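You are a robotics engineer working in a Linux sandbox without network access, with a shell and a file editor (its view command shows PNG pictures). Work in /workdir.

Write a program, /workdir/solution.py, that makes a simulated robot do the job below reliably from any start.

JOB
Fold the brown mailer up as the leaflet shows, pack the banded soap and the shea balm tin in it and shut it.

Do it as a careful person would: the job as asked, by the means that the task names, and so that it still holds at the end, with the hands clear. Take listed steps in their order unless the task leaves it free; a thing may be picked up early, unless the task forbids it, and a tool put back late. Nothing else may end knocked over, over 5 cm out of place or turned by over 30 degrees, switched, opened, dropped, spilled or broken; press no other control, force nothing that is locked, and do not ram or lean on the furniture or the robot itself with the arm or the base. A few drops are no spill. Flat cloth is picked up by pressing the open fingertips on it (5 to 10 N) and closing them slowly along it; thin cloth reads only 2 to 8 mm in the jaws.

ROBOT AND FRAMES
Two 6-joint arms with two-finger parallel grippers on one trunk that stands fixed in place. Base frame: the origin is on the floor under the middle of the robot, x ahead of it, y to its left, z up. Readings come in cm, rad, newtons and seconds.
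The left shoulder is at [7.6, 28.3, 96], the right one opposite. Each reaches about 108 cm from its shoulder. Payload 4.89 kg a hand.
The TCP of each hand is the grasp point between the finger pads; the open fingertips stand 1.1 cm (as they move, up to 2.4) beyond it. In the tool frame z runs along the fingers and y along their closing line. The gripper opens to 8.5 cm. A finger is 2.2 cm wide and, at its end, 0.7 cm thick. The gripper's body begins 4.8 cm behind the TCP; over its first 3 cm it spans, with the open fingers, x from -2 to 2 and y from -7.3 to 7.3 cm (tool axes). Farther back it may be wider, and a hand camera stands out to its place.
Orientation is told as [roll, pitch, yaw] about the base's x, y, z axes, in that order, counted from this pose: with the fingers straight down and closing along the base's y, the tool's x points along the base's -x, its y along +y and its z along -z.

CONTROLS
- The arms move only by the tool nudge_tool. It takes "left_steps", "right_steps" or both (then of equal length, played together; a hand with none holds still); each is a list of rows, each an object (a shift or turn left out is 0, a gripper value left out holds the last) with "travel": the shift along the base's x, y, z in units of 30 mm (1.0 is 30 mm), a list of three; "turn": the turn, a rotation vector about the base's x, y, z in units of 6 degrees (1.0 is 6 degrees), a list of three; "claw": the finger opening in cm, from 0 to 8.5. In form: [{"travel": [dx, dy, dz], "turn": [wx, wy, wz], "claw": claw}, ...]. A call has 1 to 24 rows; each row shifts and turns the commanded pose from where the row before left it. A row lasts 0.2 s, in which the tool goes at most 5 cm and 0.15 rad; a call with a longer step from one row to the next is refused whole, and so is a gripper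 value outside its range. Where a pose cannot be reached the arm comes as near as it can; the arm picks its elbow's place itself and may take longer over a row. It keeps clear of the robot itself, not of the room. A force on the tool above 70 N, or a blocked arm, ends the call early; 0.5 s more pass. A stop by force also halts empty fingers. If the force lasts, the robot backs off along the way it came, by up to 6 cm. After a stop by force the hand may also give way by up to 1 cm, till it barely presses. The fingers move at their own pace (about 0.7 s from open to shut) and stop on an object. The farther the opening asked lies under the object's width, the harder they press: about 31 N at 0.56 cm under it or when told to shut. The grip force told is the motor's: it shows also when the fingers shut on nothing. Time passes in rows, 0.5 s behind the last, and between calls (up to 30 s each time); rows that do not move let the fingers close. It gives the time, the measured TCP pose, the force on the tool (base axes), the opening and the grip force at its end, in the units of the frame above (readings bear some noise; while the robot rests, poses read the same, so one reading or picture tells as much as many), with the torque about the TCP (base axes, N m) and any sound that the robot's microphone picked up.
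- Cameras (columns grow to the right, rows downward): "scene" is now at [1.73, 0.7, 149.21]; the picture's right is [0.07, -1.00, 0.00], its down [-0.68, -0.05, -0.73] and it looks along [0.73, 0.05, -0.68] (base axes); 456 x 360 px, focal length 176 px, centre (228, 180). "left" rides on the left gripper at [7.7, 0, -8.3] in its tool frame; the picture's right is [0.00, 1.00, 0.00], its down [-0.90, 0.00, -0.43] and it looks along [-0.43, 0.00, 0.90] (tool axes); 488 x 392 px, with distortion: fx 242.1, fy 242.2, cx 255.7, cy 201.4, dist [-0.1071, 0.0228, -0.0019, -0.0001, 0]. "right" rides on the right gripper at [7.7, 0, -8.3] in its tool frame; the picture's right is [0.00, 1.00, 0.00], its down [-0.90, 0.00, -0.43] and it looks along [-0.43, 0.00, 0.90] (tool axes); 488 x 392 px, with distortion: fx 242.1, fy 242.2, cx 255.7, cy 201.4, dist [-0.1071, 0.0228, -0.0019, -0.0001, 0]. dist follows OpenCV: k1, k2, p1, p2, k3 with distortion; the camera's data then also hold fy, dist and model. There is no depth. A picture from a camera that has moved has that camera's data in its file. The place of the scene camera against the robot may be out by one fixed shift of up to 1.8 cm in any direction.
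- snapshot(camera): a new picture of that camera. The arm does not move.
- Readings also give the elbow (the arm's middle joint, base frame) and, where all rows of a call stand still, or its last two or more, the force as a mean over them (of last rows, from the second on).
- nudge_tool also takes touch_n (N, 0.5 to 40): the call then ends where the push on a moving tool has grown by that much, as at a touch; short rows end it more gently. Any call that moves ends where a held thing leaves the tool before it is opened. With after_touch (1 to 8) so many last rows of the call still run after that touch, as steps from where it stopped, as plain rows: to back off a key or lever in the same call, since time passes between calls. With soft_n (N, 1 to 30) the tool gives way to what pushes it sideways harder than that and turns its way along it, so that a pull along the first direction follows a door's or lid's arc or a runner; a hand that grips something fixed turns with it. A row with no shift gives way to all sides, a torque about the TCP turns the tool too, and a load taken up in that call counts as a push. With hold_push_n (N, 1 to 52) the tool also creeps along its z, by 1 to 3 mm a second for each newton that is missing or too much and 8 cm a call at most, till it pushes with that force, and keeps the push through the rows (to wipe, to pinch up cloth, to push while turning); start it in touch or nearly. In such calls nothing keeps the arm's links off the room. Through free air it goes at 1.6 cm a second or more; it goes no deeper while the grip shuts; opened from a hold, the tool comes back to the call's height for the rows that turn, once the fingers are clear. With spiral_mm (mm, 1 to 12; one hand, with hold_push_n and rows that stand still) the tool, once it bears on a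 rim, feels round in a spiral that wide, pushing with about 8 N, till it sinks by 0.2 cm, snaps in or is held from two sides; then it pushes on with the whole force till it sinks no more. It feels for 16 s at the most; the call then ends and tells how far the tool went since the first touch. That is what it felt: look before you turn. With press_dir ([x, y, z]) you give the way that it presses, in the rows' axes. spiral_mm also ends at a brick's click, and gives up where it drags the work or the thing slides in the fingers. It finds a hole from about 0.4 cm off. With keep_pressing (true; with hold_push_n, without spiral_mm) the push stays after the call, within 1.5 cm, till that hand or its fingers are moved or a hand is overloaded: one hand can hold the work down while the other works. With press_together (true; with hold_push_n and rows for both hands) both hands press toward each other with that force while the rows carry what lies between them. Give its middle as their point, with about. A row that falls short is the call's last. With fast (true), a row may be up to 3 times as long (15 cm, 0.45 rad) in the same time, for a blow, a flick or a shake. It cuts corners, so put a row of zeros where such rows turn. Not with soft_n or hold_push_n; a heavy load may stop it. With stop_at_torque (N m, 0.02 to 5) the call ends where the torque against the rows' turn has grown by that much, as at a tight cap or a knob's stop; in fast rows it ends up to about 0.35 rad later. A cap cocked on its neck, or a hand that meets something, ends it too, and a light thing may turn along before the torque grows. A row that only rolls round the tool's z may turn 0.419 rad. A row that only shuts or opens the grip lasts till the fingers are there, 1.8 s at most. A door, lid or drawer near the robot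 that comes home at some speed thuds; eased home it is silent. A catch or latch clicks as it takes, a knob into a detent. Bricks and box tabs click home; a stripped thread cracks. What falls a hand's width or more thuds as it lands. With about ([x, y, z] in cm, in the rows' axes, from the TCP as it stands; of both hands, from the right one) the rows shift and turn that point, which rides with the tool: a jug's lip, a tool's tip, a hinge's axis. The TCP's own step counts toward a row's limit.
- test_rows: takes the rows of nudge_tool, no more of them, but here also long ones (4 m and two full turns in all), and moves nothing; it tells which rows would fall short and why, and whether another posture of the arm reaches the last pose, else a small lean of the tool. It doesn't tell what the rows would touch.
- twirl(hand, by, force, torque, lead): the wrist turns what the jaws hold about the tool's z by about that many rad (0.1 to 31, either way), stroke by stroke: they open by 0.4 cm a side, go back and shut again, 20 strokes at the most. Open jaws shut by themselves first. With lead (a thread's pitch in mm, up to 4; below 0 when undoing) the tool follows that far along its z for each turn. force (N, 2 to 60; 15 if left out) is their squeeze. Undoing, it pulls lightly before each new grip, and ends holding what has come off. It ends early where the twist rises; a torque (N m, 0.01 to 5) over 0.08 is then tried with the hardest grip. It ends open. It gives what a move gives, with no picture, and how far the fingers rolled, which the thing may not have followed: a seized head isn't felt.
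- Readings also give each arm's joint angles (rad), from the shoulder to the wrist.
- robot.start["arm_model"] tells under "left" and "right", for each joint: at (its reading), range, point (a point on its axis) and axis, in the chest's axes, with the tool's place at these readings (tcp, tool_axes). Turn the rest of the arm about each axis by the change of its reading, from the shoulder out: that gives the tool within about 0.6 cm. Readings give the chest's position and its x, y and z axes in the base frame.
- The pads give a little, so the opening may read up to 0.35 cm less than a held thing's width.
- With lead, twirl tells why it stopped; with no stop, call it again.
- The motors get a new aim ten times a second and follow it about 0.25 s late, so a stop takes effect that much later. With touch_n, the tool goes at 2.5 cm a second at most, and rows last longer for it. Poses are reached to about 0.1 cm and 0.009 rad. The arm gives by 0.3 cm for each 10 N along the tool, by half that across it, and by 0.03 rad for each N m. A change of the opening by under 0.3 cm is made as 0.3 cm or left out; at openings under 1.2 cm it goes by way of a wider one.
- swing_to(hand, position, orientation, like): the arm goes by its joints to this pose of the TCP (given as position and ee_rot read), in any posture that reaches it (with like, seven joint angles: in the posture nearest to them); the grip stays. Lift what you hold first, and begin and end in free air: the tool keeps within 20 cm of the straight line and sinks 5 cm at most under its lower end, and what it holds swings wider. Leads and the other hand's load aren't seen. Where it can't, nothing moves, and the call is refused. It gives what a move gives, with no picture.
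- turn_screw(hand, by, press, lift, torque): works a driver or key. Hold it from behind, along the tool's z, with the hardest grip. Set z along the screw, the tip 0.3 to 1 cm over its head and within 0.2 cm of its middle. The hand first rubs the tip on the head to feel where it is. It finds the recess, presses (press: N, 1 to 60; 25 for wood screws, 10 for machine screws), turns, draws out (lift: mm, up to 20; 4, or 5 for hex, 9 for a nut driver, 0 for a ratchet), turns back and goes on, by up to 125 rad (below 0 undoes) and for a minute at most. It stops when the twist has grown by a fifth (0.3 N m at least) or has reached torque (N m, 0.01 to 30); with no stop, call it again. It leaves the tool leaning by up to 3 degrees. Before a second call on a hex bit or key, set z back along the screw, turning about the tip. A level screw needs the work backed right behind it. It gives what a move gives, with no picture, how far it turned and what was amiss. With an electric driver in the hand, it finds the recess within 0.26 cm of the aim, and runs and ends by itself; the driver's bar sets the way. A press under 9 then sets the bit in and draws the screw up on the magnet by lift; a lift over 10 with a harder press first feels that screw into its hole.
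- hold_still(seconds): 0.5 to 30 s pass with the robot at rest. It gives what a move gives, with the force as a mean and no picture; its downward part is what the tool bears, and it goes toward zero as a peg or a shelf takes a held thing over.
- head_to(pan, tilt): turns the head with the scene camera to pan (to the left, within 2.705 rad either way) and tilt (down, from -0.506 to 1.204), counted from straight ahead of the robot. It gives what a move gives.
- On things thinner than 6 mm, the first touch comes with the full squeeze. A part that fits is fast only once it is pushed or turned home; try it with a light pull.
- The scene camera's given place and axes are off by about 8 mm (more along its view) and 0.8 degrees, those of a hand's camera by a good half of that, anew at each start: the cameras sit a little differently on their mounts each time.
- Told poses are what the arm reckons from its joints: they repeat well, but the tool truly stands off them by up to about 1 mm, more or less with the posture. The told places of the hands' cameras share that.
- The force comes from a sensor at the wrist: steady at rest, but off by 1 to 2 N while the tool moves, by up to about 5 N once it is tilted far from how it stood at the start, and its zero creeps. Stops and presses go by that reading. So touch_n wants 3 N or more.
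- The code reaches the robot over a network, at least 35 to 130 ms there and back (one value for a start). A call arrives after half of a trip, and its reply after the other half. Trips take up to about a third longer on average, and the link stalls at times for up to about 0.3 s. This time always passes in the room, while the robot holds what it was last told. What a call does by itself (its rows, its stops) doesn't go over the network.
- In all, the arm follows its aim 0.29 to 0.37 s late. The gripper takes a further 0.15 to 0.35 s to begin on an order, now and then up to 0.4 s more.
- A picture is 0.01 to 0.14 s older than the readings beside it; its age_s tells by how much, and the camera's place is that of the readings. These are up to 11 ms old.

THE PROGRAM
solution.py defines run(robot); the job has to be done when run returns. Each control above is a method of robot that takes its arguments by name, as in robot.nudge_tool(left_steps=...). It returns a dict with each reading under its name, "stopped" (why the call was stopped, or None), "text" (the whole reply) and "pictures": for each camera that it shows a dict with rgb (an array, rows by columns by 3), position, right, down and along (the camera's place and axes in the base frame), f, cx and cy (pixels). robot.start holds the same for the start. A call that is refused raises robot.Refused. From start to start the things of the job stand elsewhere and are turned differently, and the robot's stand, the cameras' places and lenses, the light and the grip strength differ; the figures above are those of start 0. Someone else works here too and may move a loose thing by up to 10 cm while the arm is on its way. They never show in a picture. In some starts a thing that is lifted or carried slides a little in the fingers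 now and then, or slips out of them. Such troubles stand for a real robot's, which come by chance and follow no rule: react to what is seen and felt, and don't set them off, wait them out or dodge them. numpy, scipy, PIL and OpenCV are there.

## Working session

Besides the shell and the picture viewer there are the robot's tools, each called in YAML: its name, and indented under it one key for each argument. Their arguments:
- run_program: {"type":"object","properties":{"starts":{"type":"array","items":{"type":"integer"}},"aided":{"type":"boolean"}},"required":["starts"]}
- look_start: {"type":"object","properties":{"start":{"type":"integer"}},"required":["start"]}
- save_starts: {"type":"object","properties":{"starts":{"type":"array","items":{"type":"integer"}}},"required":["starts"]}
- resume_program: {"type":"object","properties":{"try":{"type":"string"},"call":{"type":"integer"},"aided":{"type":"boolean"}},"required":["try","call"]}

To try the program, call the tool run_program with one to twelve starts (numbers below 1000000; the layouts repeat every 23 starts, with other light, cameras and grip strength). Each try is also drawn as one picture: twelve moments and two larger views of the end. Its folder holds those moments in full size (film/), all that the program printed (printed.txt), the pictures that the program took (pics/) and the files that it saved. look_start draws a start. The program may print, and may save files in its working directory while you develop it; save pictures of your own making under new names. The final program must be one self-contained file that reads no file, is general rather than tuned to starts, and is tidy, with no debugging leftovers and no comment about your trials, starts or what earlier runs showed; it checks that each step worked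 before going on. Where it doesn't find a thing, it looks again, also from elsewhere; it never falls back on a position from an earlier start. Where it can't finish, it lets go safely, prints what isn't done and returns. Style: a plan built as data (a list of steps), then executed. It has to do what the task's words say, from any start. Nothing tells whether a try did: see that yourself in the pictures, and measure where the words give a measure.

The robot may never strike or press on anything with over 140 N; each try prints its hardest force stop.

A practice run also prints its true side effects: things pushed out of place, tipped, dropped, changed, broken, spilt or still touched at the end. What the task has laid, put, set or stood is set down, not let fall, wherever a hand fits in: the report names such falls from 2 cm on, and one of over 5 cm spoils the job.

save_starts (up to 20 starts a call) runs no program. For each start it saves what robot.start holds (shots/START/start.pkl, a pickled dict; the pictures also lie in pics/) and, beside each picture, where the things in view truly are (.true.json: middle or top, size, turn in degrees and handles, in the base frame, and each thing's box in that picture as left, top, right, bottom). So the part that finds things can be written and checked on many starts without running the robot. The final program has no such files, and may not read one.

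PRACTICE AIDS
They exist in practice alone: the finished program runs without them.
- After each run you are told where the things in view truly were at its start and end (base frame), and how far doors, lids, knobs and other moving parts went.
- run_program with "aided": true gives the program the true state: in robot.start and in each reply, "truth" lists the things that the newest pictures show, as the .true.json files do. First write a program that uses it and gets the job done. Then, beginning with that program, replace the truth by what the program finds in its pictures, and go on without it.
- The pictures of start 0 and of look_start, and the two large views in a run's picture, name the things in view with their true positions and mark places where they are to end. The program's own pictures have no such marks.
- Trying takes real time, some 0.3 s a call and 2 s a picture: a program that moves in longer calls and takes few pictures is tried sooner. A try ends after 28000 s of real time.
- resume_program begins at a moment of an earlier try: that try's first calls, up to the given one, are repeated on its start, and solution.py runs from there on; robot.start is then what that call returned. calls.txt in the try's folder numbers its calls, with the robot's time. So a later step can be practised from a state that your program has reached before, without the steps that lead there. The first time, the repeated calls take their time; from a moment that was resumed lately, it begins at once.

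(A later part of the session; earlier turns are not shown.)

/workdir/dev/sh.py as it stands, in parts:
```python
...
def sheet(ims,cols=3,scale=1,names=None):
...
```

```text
truly, at the start (base frame, cm): brown mailer middle [79.2, 19.0, 74.2], turned -22.0 degrees; banded soap middle [98.9, 6.8, 75.2], turned 102.0 degrees; brown mailer inside top [79.4, 19.4, 74.3], turned -22.0 degrees; shea balm tin middle [90.3, -0.7, 74.9], turned -43.0 degrees; brown mailer left back ear middle [72.2, 30.4, 74.2], turned to 0.0 degrees (shut 90.0, open 0.0); brown mailer left lid wing middle [76.0, 37.5, 74.1], turned to 0.0 degrees (shut 90.0, open 0.0); brown mailer left inner wall middle [62.4, 25.7, 74.2], turned to -0.0 degrees (shut 90.0, open 0.0); brown mailer left wall top middle [65.3, 24.6, 74.2], turned to -0.0 degrees (shut 90.0, open 0.0); brown mailer left outer wall middle [68.3, 23.4, 74.2], turned to 0.0 degrees (shut 90.0, open 0.0); gift tray middle [53.0, 56.6, 75.4], turned -45.0 degrees; brown mailer lid middle [85.1, 33.9, 74.2], turned to -0.0 degrees (shut 90.0, open 0.0); brown mailer back wall middle [82.2, 26.5, 74.2], turned to -0.0 degrees (shut 90.0, open 0.0); brown mailer left front ear middle [66.4, 15.6, 74.1], turned to 0.0 degrees (shut 90.0, open 0.0); brown mailer tuck flap middle [87.9, 40.9, 74.1], turned to 0.0 degrees (shut 90.0, open 0.0); brown mailer front wall middle [76.3, 11.6, 74.2], turned to 0.0 degrees (shut 90.0, open 0.0); brown mailer right lid wing middle [94.2, 30.3, 74.2], turned to 0.0 degrees (shut 90.0, open 0.0)
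truly, at the end (base frame, cm): brown mailer right wall top middle [80.8, 10.2, 79.9], turned to 93.3 degrees (shut 90.0, open 0.0); brown mailer right outer wall middle [80.9, 9.9, 77.1], turned to 89.5 degrees (shut 90.0, open 0.0); brown mailer right lid wing middle [80.7, 11.2, 77.7], turned to 93.1 degrees (shut 90.0, open 0.0); brown mailer right inner wall middle [80.7, 10.6, 77.1], turned to 86.0 degrees (shut 90.0, open 0.0); brown mailer lid middle [78.6, 18.4, 79.8], turned to 91.0 degrees (shut 90.0, open 0.0); brown mailer front wall middle [73.5, 17.0, 77.0], turned to 89.4 degrees (shut 90.0, open 0.0); brown mailer tuck flap middle [73.8, 17.1, 77.1], turned to 88.6 degrees (shut 90.0, open 0.0); brown mailer left wall top middle [76.2, 26.6, 79.9], turned to 91.7 degrees (shut 90.0, open 0.0); brown mailer back wall middle [83.4, 19.8, 77.1], turned to 91.0 degrees (shut 90.0, open 0.0); brown mailer left lid wing middle [76.6, 25.8, 77.7], turned to 93.4 degrees (shut 90.0, open 0.0); brown mailer left outer wall middle [76.1, 27.0, 77.1], turned to 89.5 degrees (shut 90.0, open 0.0); gift tray middle [53.0, 56.6, 75.4], turned -45.0 degrees
truly, parts that move: brown mailer left back ear turns from 90 (shut) to 0 (open) degrees: 0 at the start, -77.8 to 156.4 on the way, 89.4 at the end; brown mailer left lid wing turns from 90 (shut) to 0 (open) degrees: 0 at the start, -8.3 to 160.3 on the way, 93.4 at the end; brown mailer left inner wall turns from 90 (shut) to 0 (open) degrees: -0 at the start, -0 to 99 on the way, 87.6 at the end; brown mailer left wall top turns from 90 (shut) to 0 (open) degrees: -0 at the start, -0 to 98.9 on the way, 91.7 at the end; brown mailer left outer wall turns from 90 (shut) to 0 (open) degrees: 0 at the start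, -0.1 to 90.5 on the way, 89.5 at the end; brown mailer lid turns from 90 (shut) to 0 (open) degrees: -0 at the start, -47.2 to 91 on the way, 91 at the end; brown mailer back wall turns from 90 (shut) to 0 (open) degrees: -0 at the start, -3.5 to 160.9 on the way, 91 at the end; brown mailer left front ear turns from 90 (shut) to 0 (open) degrees: 0 at the start, -12.2 to 158 on the way, 89.4 at the end
The mailer is folded, packed and shut.

start 152: the program ran to its end; ended at 638 s after 268 calls; force stops 0; side effects: none; picture: runs/056_start152/film.png
truly, at the start (base frame, cm): brown mailer middle [80.1, 22.0, 74.1], turned -36.0 degrees; banded soap middle [98.1, 4.4, 75.2], turned 1.0 degrees; brown mailer inside top [80.3, 22.3, 74.3], turned -36.0 degrees; shea balm tin middle [101.9, 19.0, 74.9], turned 1.0 degrees; brown mailer left inner wall middle [65.4, 32.7, 74.1], turned to 0.0 degrees (shut 90.0, open 0.0); brown mailer left wall top middle [67.9, 30.8, 74.1], turned to 0.0 degrees (shut 90.0, open 0.0); brown mailer left front ear middle [66.7, 21.9, 74.1], turned to -0.0 degrees (shut 90.0, open 0.0); brown mailer left outer wall middle [70.6, 28.9, 74.1], turned to -0.0 degrees (shut 90.0, open 0.0); gift tray middle [53.0, 56.6, 75.4], turned -45.0 degrees; brown mailer left back ear middle [76.0, 34.7, 74.1], turned to 0.0 degrees (shut 90.0, open 0.0); brown mailer front wall middle [75.4, 15.5, 74.1], turned to 0.0 degrees (shut 90.0, open 0.0); brown mailer left lid wing middle [81.5, 40.7, 74.1], turned to 0.0 degrees (shut 90.0, open 0.0)
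truly, at the end (base frame, cm): brown mailer right wall top middle [79.6, 11.5, 80.0], turned to 89.9 degrees (shut 90.0, open 0.0); brown mailer right outer wall middle [79.7, 11.2, 77.1], turned to 89.5 degrees (shut 90.0, open 0.0); brown mailer right lid wing middle [79.5, 12.4, 77.7], turned to 91.7 degrees (shut 90.0, open 0.0); brown mailer right inner wall middle [79.5, 11.9, 77.1], turned to 89.4 degrees (shut 90.0, open 0.0); brown mailer lid middle [77.3, 19.7, 79.8], turned to 91.2 degrees (shut 90.0, open 0.0); brown mailer front wall middle [72.3, 18.2, 77.0], turned to 89.4 degrees (shut 90.0, open 0.0); brown mailer tuck flap middle [72.6, 18.3, 77.0], turned to 88.4 degrees (shut 90.0, open 0.0); brown mailer left wall top middle [74.9, 27.9, 79.9], turned to 92.8 degrees (shut 90.0, open 0.0); brown mailer back wall middle [82.1, 21.1, 77.1], turned to 91.0 degrees (shut 90.0, open 0.0); brown mailer left lid wing middle [75.3, 26.9, 77.7], turned to 94.9 degrees (shut 90.0, open 0.0); brown mailer left outer wall middle [74.8, 28.2, 77.1], turned to 89.5 degrees (shut 90.0, open 0.0); gift tray middle [53.0, 56.6, 75.4], turned -45.0 degrees
truly, parts that move: brown mailer left inner wall turns from 90 (shut) to 0 (open) degrees: 0 at the start, 0 to 110.5 on the way, 86.5 at the end; brown mailer left wall top turns from 90 (shut) to 0 (open) degrees: 0 at the start, 0 to 94.7 on the way, 92.8 at the end; brown mailer left front ear turns from 90 (shut) to 0 (open) degrees: -0 at the start, -13.1 to 160.6 on the way, 89.4 at the end; brown mailer left outer wall turns from 90 (shut) to 0 (open) degrees: -0 at the start, -0.1 to 90.6 on the way, 89.5 at the end; brown mailer left back ear turns from 90 (shut) to 0 (open) degrees: 0 at the start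, -77 to 153 on the way, 89.4 at the end; brown mailer front wall turns from 90 (shut) to 0 (open) degrees: 0 at the start, -4.9 to 141.1 on the way, 89.4 at the end; brown mailer left lid wing turns from 90 (shut) to 0 (open) degrees: 0 at the start, -7.4 to 163.4 on the way, 94.9 at the end; brown mailer back wall turns from 90 (shut) to 0 (open) degrees: -0 at the start, -3.8 to 160.6 on the way, 91 at the end
pack the tin: the shea balm tin is not in the fingers
The mailer is folded, packed and shut.

start 154: the program ran to its end; ended at 601 s after 251 calls; force stops 0; side effects: none; picture: runs/056_start154/film.png
truly, at the start (base frame, cm): brown mailer middle [76.3, 15.2, 74.1], turned -76.0 degrees; banded soap middle [98.1, -1.4, 75.0], turned 28.0 degrees; brown mailer inside top [76.7, 15.3, 74.3], turned -76.0 degrees; shea balm tin middle [107.2, 11.9, 74.9], turned 140.0 degrees; brown mailer left front ear middle [66.0, 23.6, 74.1], turned to -0.0 degrees (shut 90.0, open 0.0); gift tray middle [53.0, 49.5, 75.4], turned -45.0 degrees; brown mailer left inner wall middle [71.9, 32.7, 74.1], turned to -0.0 degrees (shut 90.0, open 0.0); brown mailer left wall top middle [72.6, 29.7, 74.1], turned to -0.0 degrees (shut 90.0, open 0.0); brown mailer left outer wall middle [73.4, 26.6, 74.1], turned to -0.0 degrees (shut 90.0, open 0.0); brown mailer front wall middle [68.5, 13.2, 74.1], turned to 0.0 degrees (shut 90.0, open 0.0); brown mailer left back ear middle [81.3, 27.5, 74.1], turned to 0.0 degrees (shut 90.0, open 0.0); brown mailer back wall middle [84.1, 17.1, 74.1], turned to -0.0 degrees (shut 90.0, open 0.0); brown mailer left lid wing middle [89.4, 28.6, 74.1], turned to 0.0 degrees (shut 90.0, open 0.0); brown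 mailer right front ear middle [71.3, 2.8, 74.1], turned to -0.0 degrees (shut 90.0, open 0.0); brown mailer right outer wall middle [79.2, 3.8, 74.1], turned to -0.0 degrees (shut 90.0, open 0.0)
truly, at the end (base frame, cm): brown mailer right wall top middle [76.1, 7.8, 79.9], turned to 91.2 degrees (shut 90.0, open 0.0); brown mailer right outer wall middle [76.2, 7.5, 77.1], turned to 89.5 degrees (shut 90.0, open 0.0); brown mailer right inner wall middle [76.0, 8.2, 77.1], turned to 88.1 degrees (shut 90.0, open 0.0); brown mailer right lid wing middle [76.0, 8.8, 77.6], turned to 94.4 degrees (shut 90.0, open 0.0); brown mailer front wall middle [69.0, 14.8, 77.0], turned to 89.3 degrees (shut 90.0, open 0.0); brown mailer lid middle [74.1, 16.1, 79.7], turned to 91.5 degrees (shut 90.0, open 0.0); brown mailer left wall top middle [72.0, 24.3, 79.9], turned to 91.2 degrees (shut 90.0, open 0.0); brown mailer left lid wing middle [72.3, 23.4, 77.6], turned to 94.5 degrees (shut 90.0, open 0.0); brown mailer left outer wall middle [71.9, 24.7, 77.1], turned to 89.5 degrees (shut 90.0, open 0.0); gift tray middle [53.0, 49.5, 75.4], turned -45.0 degrees
truly, parts that move: brown mailer left front ear turns from 90 (shut) to 0 (open) degrees: -0 at the start, -13 to 161.6 on the way, 89.4 at the end; brown mailer left inner wall turns from 90 (shut) to 0 (open) degrees: -0 at the start, -0 to 108.9 on the way, 88.1 at the end; brown mailer left wall top turns from 90 (shut) to 0 (open) degrees: -0 at the start, -0 to 98.8 on the way, 91.2 at the end; brown mailer left outer wall turns from 90 (shut) to 0 (open) degrees: -0 at the start, -0.1 to 90.5 on the way, 89.5 at the end; brown mailer front wall turns from 90 (shut) to 0 (open) degrees: 0 at the start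, -4.4 to 141.1 on the way, 89.3 at the end; brown mailer left back ear turns from 90 (shut) to 0 (open) degrees: 0 at the start, -78.1 to 151.7 on the way, 89.4 at the end; brown mailer back wall turns from 90 (shut) to 0 (open) degrees: -0 at the start, -3.4 to 160.9 on the way, 91.1 at the end; brown mailer left lid wing turns from 90 (shut) to 0 (open) degrees: 0 at the start, -8.6 to 162.9 on the way, 94.5 at the end
The mailer is folded, packed and shut.
```

```bash
cd /workdir
ls runs/056_start128 runs/056_start128/film; ls runs/056_start128/pics | grep png | tail -16; cat > dev/t15.py <<'E'
exec(open('dev/sh.py').read())
import sys
ims, names = [], []
for d in sorted(glob.glob(f'runs/{sys.argv[1]}_*')):
    p = sorted(glob.glob(d + '/pics/*.png'))[int(sys.argv[2])]
    ims.append(np.array(Image.open(p).convert('RGB'))[::-1, ::-1]); names.append(d[5:] + ' ' + p.split('/')[-1])
sheet(ims, 4, 0.85, names)
E
python3 dev/t15.py 056 -3; cp v/a.png v/inside.png; python3 dev/t15.py 056 -1; cp v/a.png v/end.png
```

```text
runs/056_start128:
calls.txt
film
film.png
pics
printed.txt
solution.py

runs/056_start128/film:
00_0s.png
01_32s.png
02_61s.png
03_89s.png
04_117s.png
05_152s.png
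06_206s.png
07_260s.png
08_331s.png
09_415s.png
10_547s.png
11_660s.png
269_left.png
272_left.png
279_left.png
281_left.png
283_left.png
285_left.png
289_left.png
296_left.png
298_left.png
300_left.png
302_left.png
306_left.png
308_left.png
314_left.png
323_left.png
333_left.png
```

View /workdir/runs/056_start104/film.png

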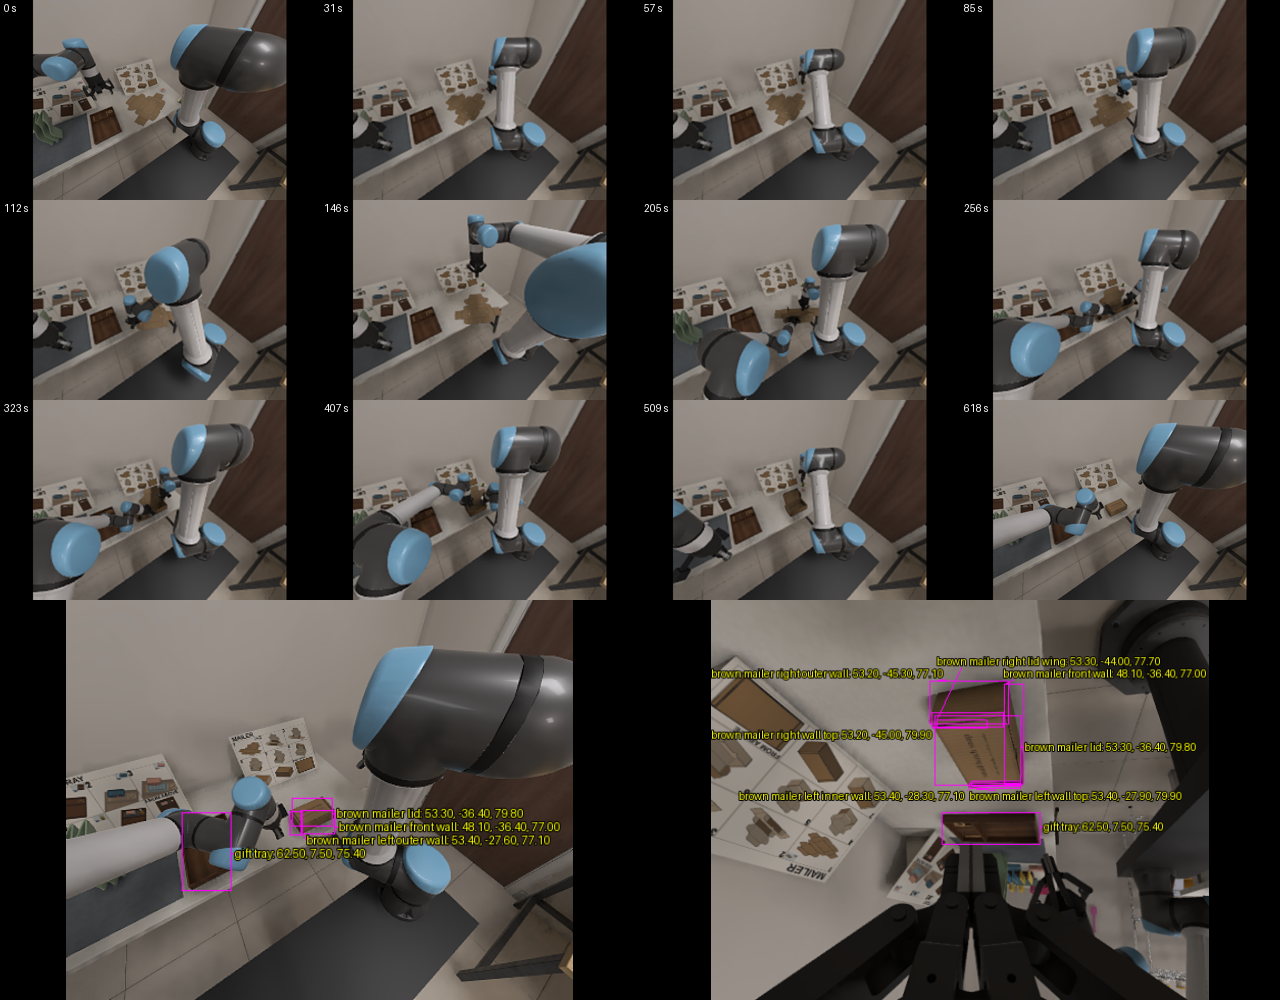

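View /workdir/v/inside.png

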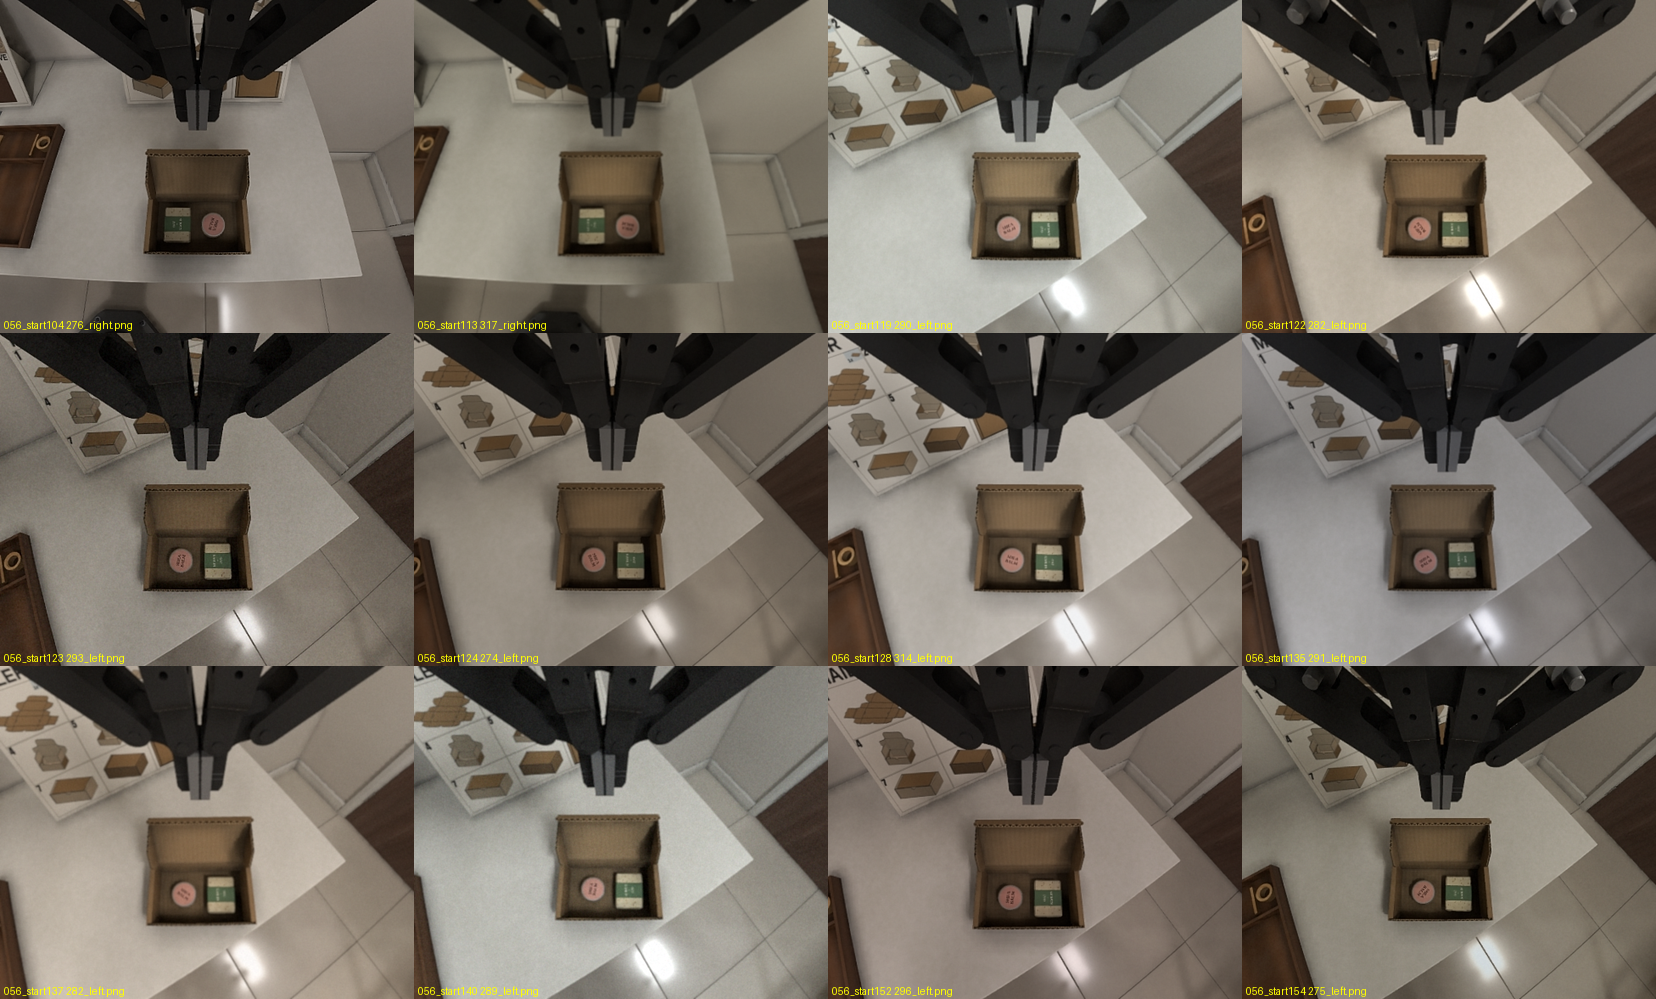

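View /workdir/v/end.png

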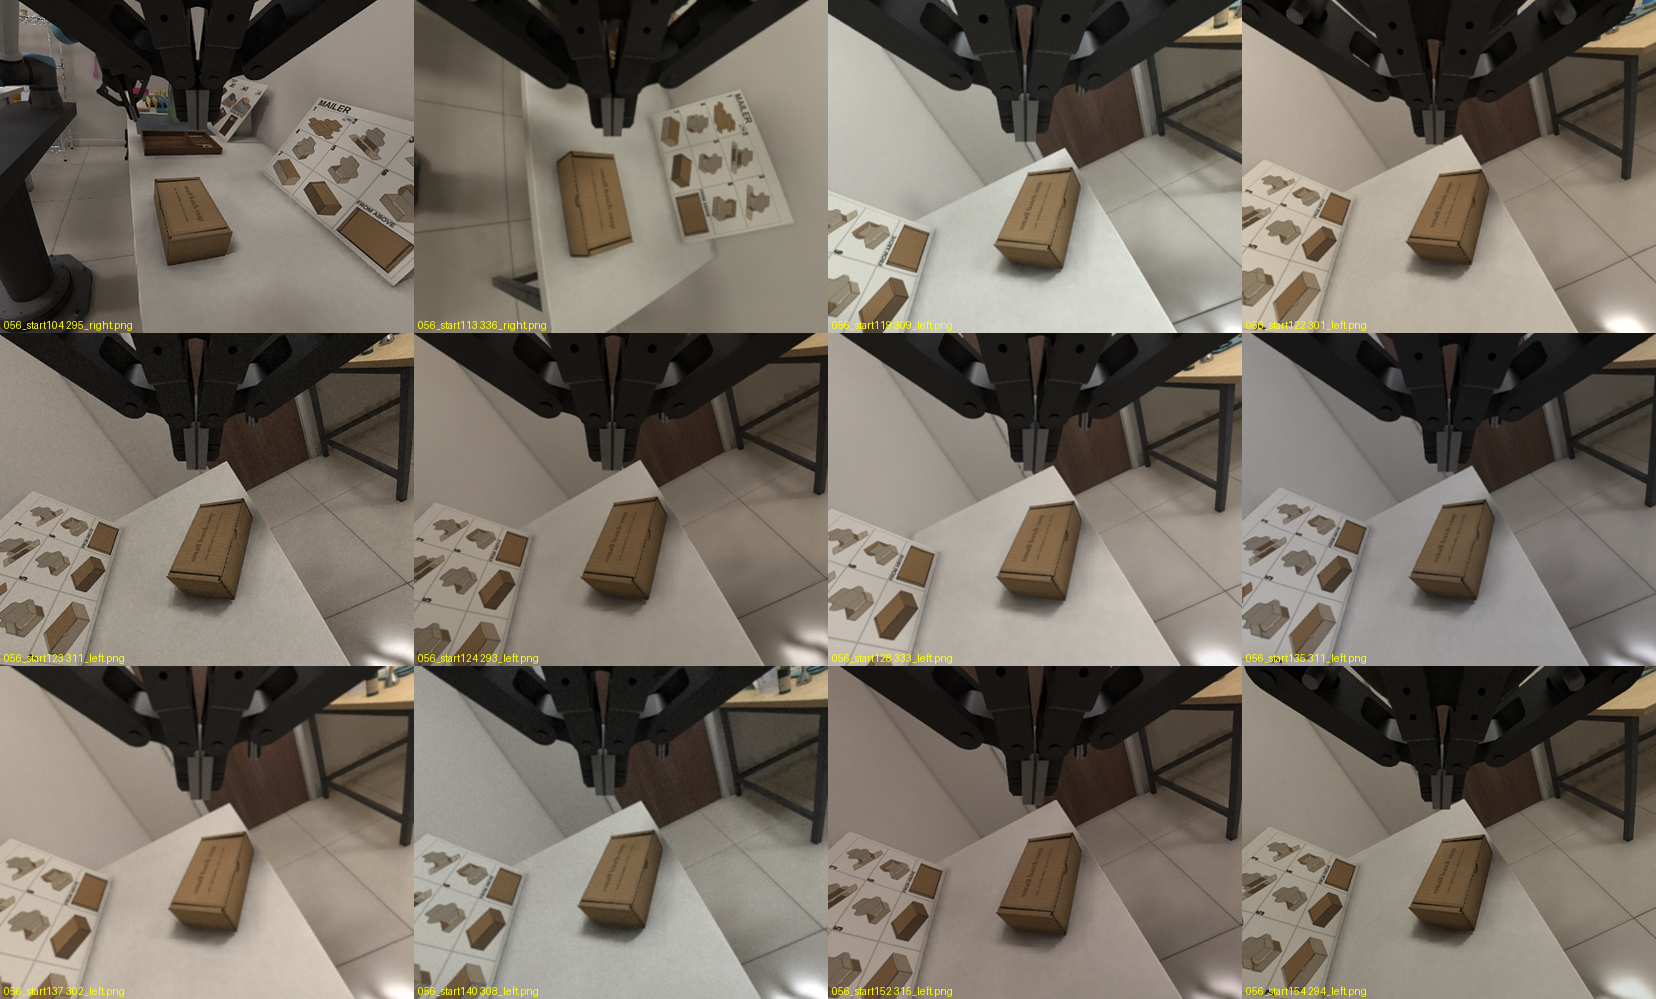

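```bash
cd /workdir && for s in 113 128 152; do echo == $s; cat runs/056_start$s/printed.txt; ls runs/056_start$s/pics | grep png | tr '\n' ' ' | sed 's/.png//g; s/_left/l/g; s/_right/r/g'; echo; done; sed -n 1,3p runs/056_start128/calls.txt | cut -c1-300; sed -n 240,256p runs/056_start128/calls.txt | cut -c1-200
```

```text
== 113
clear the mailer's way: the shea balm tin is not in the fingers
The mailer is folded, packed and shut.
000l 000r 000_scene 004r 006r 009r 012r 019r 021r 024r 033r 035r 038r 043r 049r 051r 054r 056r 061r 068r 071r 080r 090r 098r 107r 115r 122r 124r 126r 128r 140r 155r 166r 170l 183r 209r 221l 248l 256l 264r 273r 279r 282r 284r 288r 291r 297r 300r 302r 304r 308r 311r 317r 326r 336r 
== 128
pack the tin: the shea balm tin is not in the fingers
The mailer is folded, packed and shut.
000l 000r 000_scene 004l 006l 009l 012l 019l 021l 024l 029l 036l 038l 041l 043l 048l 056l 059l 067l 077l 085l 093l 100l 102l 105l 107l 117l 131l 142l 146r 158l 185l 197r 228r 237r 245l 254l 261l 263l 265l 269l 272l 279l 281l 283l 285l 289l 296l 298l 300l 302l 306l 308l 314l 323l 333l 
== 152
pack the tin: the shea balm tin is not in the fingers
The mailer is folded, packed and shut.
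000l 000r 000_scene 004l 006l 009l 012l 019l 021l 024l 029l 036l 038l 041l 043l 049l 057l 060l 070l 078l 086l 088l 090l 093l 103l 117l 128l 133r 145l 173l 186r 213r 221r 230l 239l 245l 247l 249l 254l 257l 263l 265l 268l 270l 277l 279l 281l 283l 288l 290l 296l 305l 315l 
1 3.4 s nudge_tool
2 6.4 s nudge_tool
3 6.5 s snapshot
240 556.4 s snapshot
241 558.2 s nudge_tool
242 558.2 s snapshot
243 560.0 s nudge_tool
244 562.9 s nudge_tool
245 565.0 s nudge_tool
246 565.1 s snapshot
247 567.5 s nudge_tool
248 570.9 s nudge_tool
249 572.4 s nudge_tool
250 574.7 s nudge_tool
251 577.6 s nudge_tool
252 577.6 s snapshot
253 580.6 s nudge_tool
254 580.6 s snapshot
255 584.1 s nudge_tool
256 584.2 s snapshot
```

```bash
cd /workdir && python3 - <<'E'
exec(open('dev/sh.py').read())
ims,names=[],[]
for s,ns in ((113,(21,24,33,35,38)),(128,(285,289,296,300,302)),(152,(265,268,270,277,279))):
    for n in ns:
        p=glob.glob(f'runs/056_start{s}/pics/{n:03d}_*.png')[0]
        ims.append(np.array(Image.open(p).convert('RGB'))[::-1,::-1]); names.append(f'{s} {n}')
sheet(ims,5,0.7,names)
E
```

```text
(no output)
```

View /workdir/v/a.png

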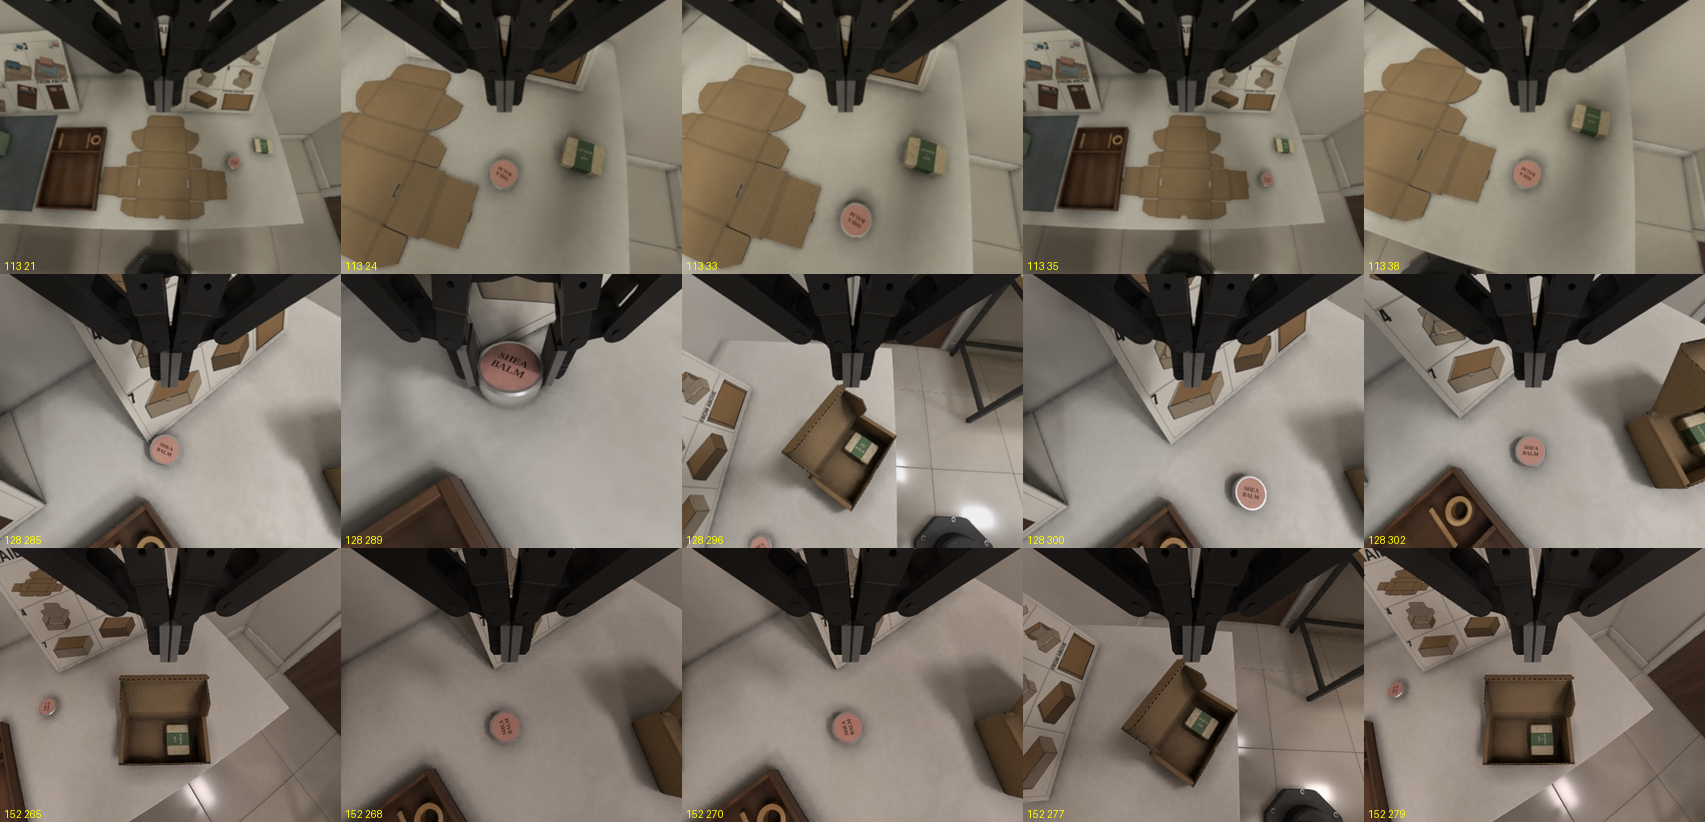

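run_program:
  starts: [23000,23001,23003,23005,23006,23010,23011,23015,23017,23018,23019]

```text
start 23000: the program ran to its end; ended at 596 s after 251 calls; force stops 0; side effects: none; picture: runs/057_start23000/film.png
truly, at the start (base frame, cm): brown mailer middle [73.8, 15.6, 74.1], turned -45.0 degrees; banded soap middle [102.3, 15.9, 75.0], turned -23.0 degrees; brown mailer inside top [74.0, 15.9, 74.3], turned -45.0 degrees; shea balm tin middle [81.1, -1.0, 75.1], turned 75.0 degrees; brown mailer left inner wall middle [61.0, 28.5, 74.1], turned to 0.0 degrees (shut 90.0, open 0.0); brown mailer left wall top middle [63.2, 26.2, 74.1], turned to 0.0 degrees (shut 90.0, open 0.0); brown mailer left outer wall middle [65.5, 24.0, 74.1], turned to -0.0 degrees (shut 90.0, open 0.0); brown mailer left front ear middle [60.6, 17.7, 74.1], turned to -0.0 degrees (shut 90.0, open 0.0); gift tray middle [49.5, 53.0, 75.4], turned -45.0 degrees; brown mailer left back ear middle [71.8, 28.8, 74.1], turned to 0.0 degrees (shut 90.0, open 0.0); brown mailer right front ear middle [75.7, 2.4, 74.1], turned to -0.0 degrees (shut 90.0, open 0.0); brown mailer left lid wing middle [78.2, 33.9, 74.1], turned to 0.0 degrees (shut 90.0, open 0.0); brown mailer front wall middle [68.1, 10.0, 74.1], turned to 0.0 degrees (shut 90.0, open 0.0); brown mailer right inner wall middle [86.6, 2.8, 74.1], turned to 0.0 degrees (shut 90.0, open 0.0); brown mailer right wall top middle [84.3, 5.0, 74.1], turned to 0.0 degrees (shut 90.0, open 0.0); brown mailer back wall middle [79.5, 21.3, 74.1], turned to -0.0 degrees (shut 90.0, open 0.0)
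truly, at the end (base frame, cm): brown mailer right wall top middle [74.5, 8.9, 79.9], turned to 93.6 degrees (shut 90.0, open 0.0); brown mailer right outer wall middle [74.6, 8.6, 77.1], turned to 89.5 degrees (shut 90.0, open 0.0); brown mailer right inner wall middle [74.4, 9.3, 77.1], turned to 85.7 degrees (shut 90.0, open 0.0); brown mailer right lid wing middle [74.3, 9.9, 77.6], turned to 95.1 degrees (shut 90.0, open 0.0); brown mailer front wall middle [67.3, 15.9, 77.0], turned to 89.3 degrees (shut 90.0, open 0.0); brown mailer lid middle [72.4, 17.2, 79.7], turned to 91.5 degrees (shut 90.0, open 0.0); brown mailer left wall top middle [70.1, 25.4, 79.9], turned to 92.8 degrees (shut 90.0, open 0.0); brown mailer back wall middle [77.2, 18.5, 77.1], turned to 91.1 degrees (shut 90.0, open 0.0); brown mailer left lid wing middle [70.5, 24.6, 77.6], turned to 92.7 degrees (shut 90.0, open 0.0); brown mailer left outer wall middle [70.1, 25.7, 77.1], turned to 89.5 degrees (shut 90.0, open 0.0); gift tray middle [49.5, 53.0, 75.4], turned -45.0 degrees
truly, parts that move: brown mailer left inner wall turns from 90 (shut) to 0 (open) degrees: 0 at the start, 0 to 109.4 on the way, 86.5 at the end; brown mailer left wall top turns from 90 (shut) to 0 (open) degrees: 0 at the start, 0 to 98.8 on the way, 92.8 at the end; brown mailer left outer wall turns from 90 (shut) to 0 (open) degrees: -0 at the start, -0.1 to 90.5 on the way, 89.5 at the end; brown mailer left front ear turns from 90 (shut) to 0 (open) degrees: -0 at the start, -13.7 to 158.7 on the way, 89.4 at the end; brown mailer left back ear turns from 90 (shut) to 0 (open) degrees: 0 at the start, -78.6 to 155.7 on the way, 89.5 at the end; brown mailer right front ear turns from 90 (shut) to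 0 (open) degrees: -0 at the start, -13.7 to 162.5 on the way, 89.5 at the end; brown mailer left lid wing turns from 90 (shut) to 0 (open) degrees: 0 at the start, -8.1 to 160.4 on the way, 92.7 at the end; brown mailer front wall turns from 90 (shut) to 0 (open) degrees: 0 at the start, -5.2 to 141.4 on the way, 89.3 at the end
The mailer is folded, packed and shut.

start 23001: the program ran to its end; ended at 596 s after 252 calls; force stops 0; side effects: none; picture: runs/057_start23001/film.png
truly, at the start (base frame, cm): brown mailer middle [79.0, 17.3, 74.2], turned -46.0 degrees; banded soap middle [96.0, 6.0, 75.3], turned -117.0 degrees; brown mailer inside top [79.3, 17.6, 74.3], turned -46.0 degrees; shea balm tin middle [102.9, 11.9, 74.9], turned -119.0 degrees; brown mailer left inner wall middle [66.3, 30.3, 74.2], turned to -0.0 degrees (shut 90.0, open 0.0); brown mailer left wall top middle [68.5, 28.0, 74.2], turned to -0.0 degrees (shut 90.0, open 0.0); brown mailer left front ear middle [65.8, 19.5, 74.2], turned to -0.0 degrees (shut 90.0, open 0.0); brown mailer left outer wall middle [70.8, 25.7, 74.2], turned to -0.0 degrees (shut 90.0, open 0.0); gift tray middle [49.5, 60.1, 75.4], turned -45.0 degrees; brown mailer front wall middle [73.2, 11.7, 74.2], turned to -0.0 degrees (shut 90.0, open 0.0); brown mailer left back ear middle [77.1, 30.5, 74.1], turned to 0.0 degrees (shut 90.0, open 0.0); brown mailer right front ear middle [80.8, 4.1, 74.2], turned to -0.0 degrees (shut 90.0, open 0.0)
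truly, at the end (base frame, cm): brown mailer right wall top middle [81.4, 9.4, 80.0], turned to 88.0 degrees (shut 90.0, open 0.0); brown mailer right outer wall middle [81.5, 9.1, 77.1], turned to 89.5 degrees (shut 90.0, open 0.0); brown mailer right lid wing middle [81.2, 10.3, 77.7], turned to 92.1 degrees (shut 90.0, open 0.0); brown mailer right inner wall middle [81.3, 9.8, 77.2], turned to 91.3 degrees (shut 90.0, open 0.0); brown mailer tuck flap middle [74.3, 16.2, 77.1], turned to 88.9 degrees (shut 90.0, open 0.0); brown mailer front wall middle [74.1, 16.2, 77.0], turned to 89.4 degrees (shut 90.0, open 0.0); brown mailer lid middle [79.1, 17.6, 79.8], turned to 90.7 degrees (shut 90.0, open 0.0); brown mailer left wall top middle [76.7, 25.8, 79.9], turned to 92.5 degrees (shut 90.0, open 0.0); brown mailer left lid wing middle [77.0, 24.9, 77.7], turned to 93.1 degrees (shut 90.0, open 0.0); brown mailer back wall middle [83.9, 19.0, 77.1], turned to 90.9 degrees (shut 90.0, open 0.0); brown mailer left outer wall middle [76.6, 26.1, 77.1], turned to 89.5 degrees (shut 90.0, open 0.0)
truly, parts that move: brown mailer left inner wall turns from 90 (shut) to 0 (open) degrees: -0 at the start, -0 to 108.1 on the way, 86.8 at the end; brown mailer left wall top turns from 90 (shut) to 0 (open) degrees: -0 at the start, -0 to 99 on the way, 92.5 at the end; brown mailer left front ear turns from 90 (shut) to 0 (open) degrees: -0 at the start, -13.4 to 161.7 on the way, 89.4 at the end; brown mailer left outer wall turns from 90 (shut) to 0 (open) degrees: -0 at the start, -0.1 to 90.5 on the way, 89.5 at the end; brown mailer front wall turns from 90 (shut) to 0 (open) degrees: -0 at the start, -3.9 to 141.2 on the way, 89.4 at the end; brown mailer left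 back ear turns from 90 (shut) to 0 (open) degrees: 0 at the start, -77.5 to 152.8 on the way, 89.4 at the end; brown mailer right front ear turns from 90 (shut) to 0 (open) degrees: -0 at the start, -13.4 to 156 on the way, 89.4 at the end; brown mailer back wall turns from 90 (shut) to 0 (open) degrees: 0 at the start, -3.5 to 160.8 on the way, 90.9 at the end
The mailer is folded, packed and shut.

start 23003: the program ran to its end; ended at 654 s after 270 calls; force stops 0; side effects: none; picture: runs/057_start23003/film.png
truly, at the start (base frame, cm): brown mailer middle [70.0, 28.4, 74.2], turned -21.0 degrees; banded soap middle [92.9, 14.0, 75.0], turned -98.0 degrees; brown mailer inside top [70.2, 28.8, 74.3], turned -21.0 degrees; shea balm tin middle [100.5, 23.0, 74.9], turned -171.0 degrees; brown mailer left back ear middle [62.9, 39.7, 74.2], turned to -0.0 degrees (shut 90.0, open 0.0); brown mailer left inner wall middle [53.2, 35.1, 74.2], turned to -0.0 degrees (shut 90.0, open 0.0); brown mailer left lid wing middle [66.8, 46.9, 74.2], turned to -0.0 degrees (shut 90.0, open 0.0); brown mailer left wall top middle [56.1, 33.9, 74.2], turned to -0.0 degrees (shut 90.0, open 0.0); brown mailer left outer wall middle [59.1, 32.8, 74.2], turned to -0.0 degrees (shut 90.0, open 0.0); gift tray middle [49.5, 60.1, 75.4], turned -45.0 degrees; brown mailer back wall middle [73.0, 36.0, 74.2], turned to -0.0 degrees (shut 90.0, open 0.0); brown mailer lid middle [75.9, 43.3, 74.2], turned to 0.0 degrees (shut 90.0, open 0.0); brown mailer left front ear middle [57.1, 25.0, 74.2], turned to -0.0 degrees (shut 90.0, open 0.0); brown mailer tuck flap middle [78.6, 50.3, 74.2], turned to 0.0 degrees (shut 90.0, open 0.0); brown mailer front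 wall middle [67.1, 21.0, 74.2], turned to -0.0 degrees (shut 90.0, open 0.0); brown mailer right front ear middle [77.1, 17.2, 74.2], turned to -0.0 degrees (shut 90.0, open 0.0)
truly, at the end (base frame, cm): brown mailer right wall top middle [73.7, 17.4, 80.0], turned to 88.5 degrees (shut 90.0, open 0.0); brown mailer right outer wall middle [73.8, 17.0, 77.1], turned to 89.5 degrees (shut 90.0, open 0.0); brown mailer right lid wing middle [73.5, 18.3, 77.7], turned to 92.3 degrees (shut 90.0, open 0.0); brown mailer right inner wall middle [73.6, 17.7, 77.2], turned to 90.7 degrees (shut 90.0, open 0.0); brown mailer lid middle [71.3, 25.6, 79.8], turned to 90.9 degrees (shut 90.0, open 0.0); brown mailer front wall middle [66.3, 24.1, 77.0], turned to 89.2 degrees (shut 90.0, open 0.0); brown mailer tuck flap middle [66.6, 24.2, 77.0], turned to 88.6 degrees (shut 90.0, open 0.0); brown mailer left wall top middle [68.9, 33.7, 79.9], turned to 92.8 degrees (shut 90.0, open 0.0); brown mailer back wall middle [76.2, 27.0, 77.1], turned to 91.2 degrees (shut 90.0, open 0.0); brown mailer left lid wing middle [69.2, 32.8, 77.7], turned to 93.3 degrees (shut 90.0, open 0.0); brown mailer left outer wall middle [68.8, 34.0, 77.1], turned to 89.5 degrees (shut 90.0, open 0.0); gift tray middle [49.5, 60.1, 75.4], turned -45.0 degrees
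truly, parts that move: brown mailer left back ear turns from 90 (shut) to 0 (open) degrees: -0 at the start, -78 to 155.5 on the way, 89.5 at the end; brown mailer left inner wall turns from 90 (shut) to 0 (open) degrees: -0 at the start, -0 to 99.1 on the way, 86.5 at the end; brown mailer left lid wing turns from 90 (shut) to 0 (open) degrees: -0 at the start, -9 to 159.9 on the way, 93.3 at the end; brown mailer left wall top turns from 90 (shut) to 0 (open) degrees: -0 at the start, -0 to 98.9 on the way, 92.8 at the end; brown mailer left outer wall turns from 90 (shut) to 0 (open) degrees: -0 at the start, -0.1 to 90.5 on the way, 89.5 at the end; brown mailer back wall turns from 90 (shut) to 0 (open) degrees: -0 at the start, -3.3 to 160.9 on the way, 91.2 at the end; brown mailer lid turns from 90 (shut) to 0 (open) degrees: 0 at the start, -46.1 to 90.9 on the way, 90.9 at the end; brown mailer left front ear turns from 90 (shut) to 0 (open) degrees: -0 at the start, -12.2 to 156 on the way, 89.4 at the end
The mailer is folded, packed and shut.

start 23005: the program ran to its end; ended at 623 s after 264 calls; force stops 0; side effects: none; picture: runs/057_start23005/film.png
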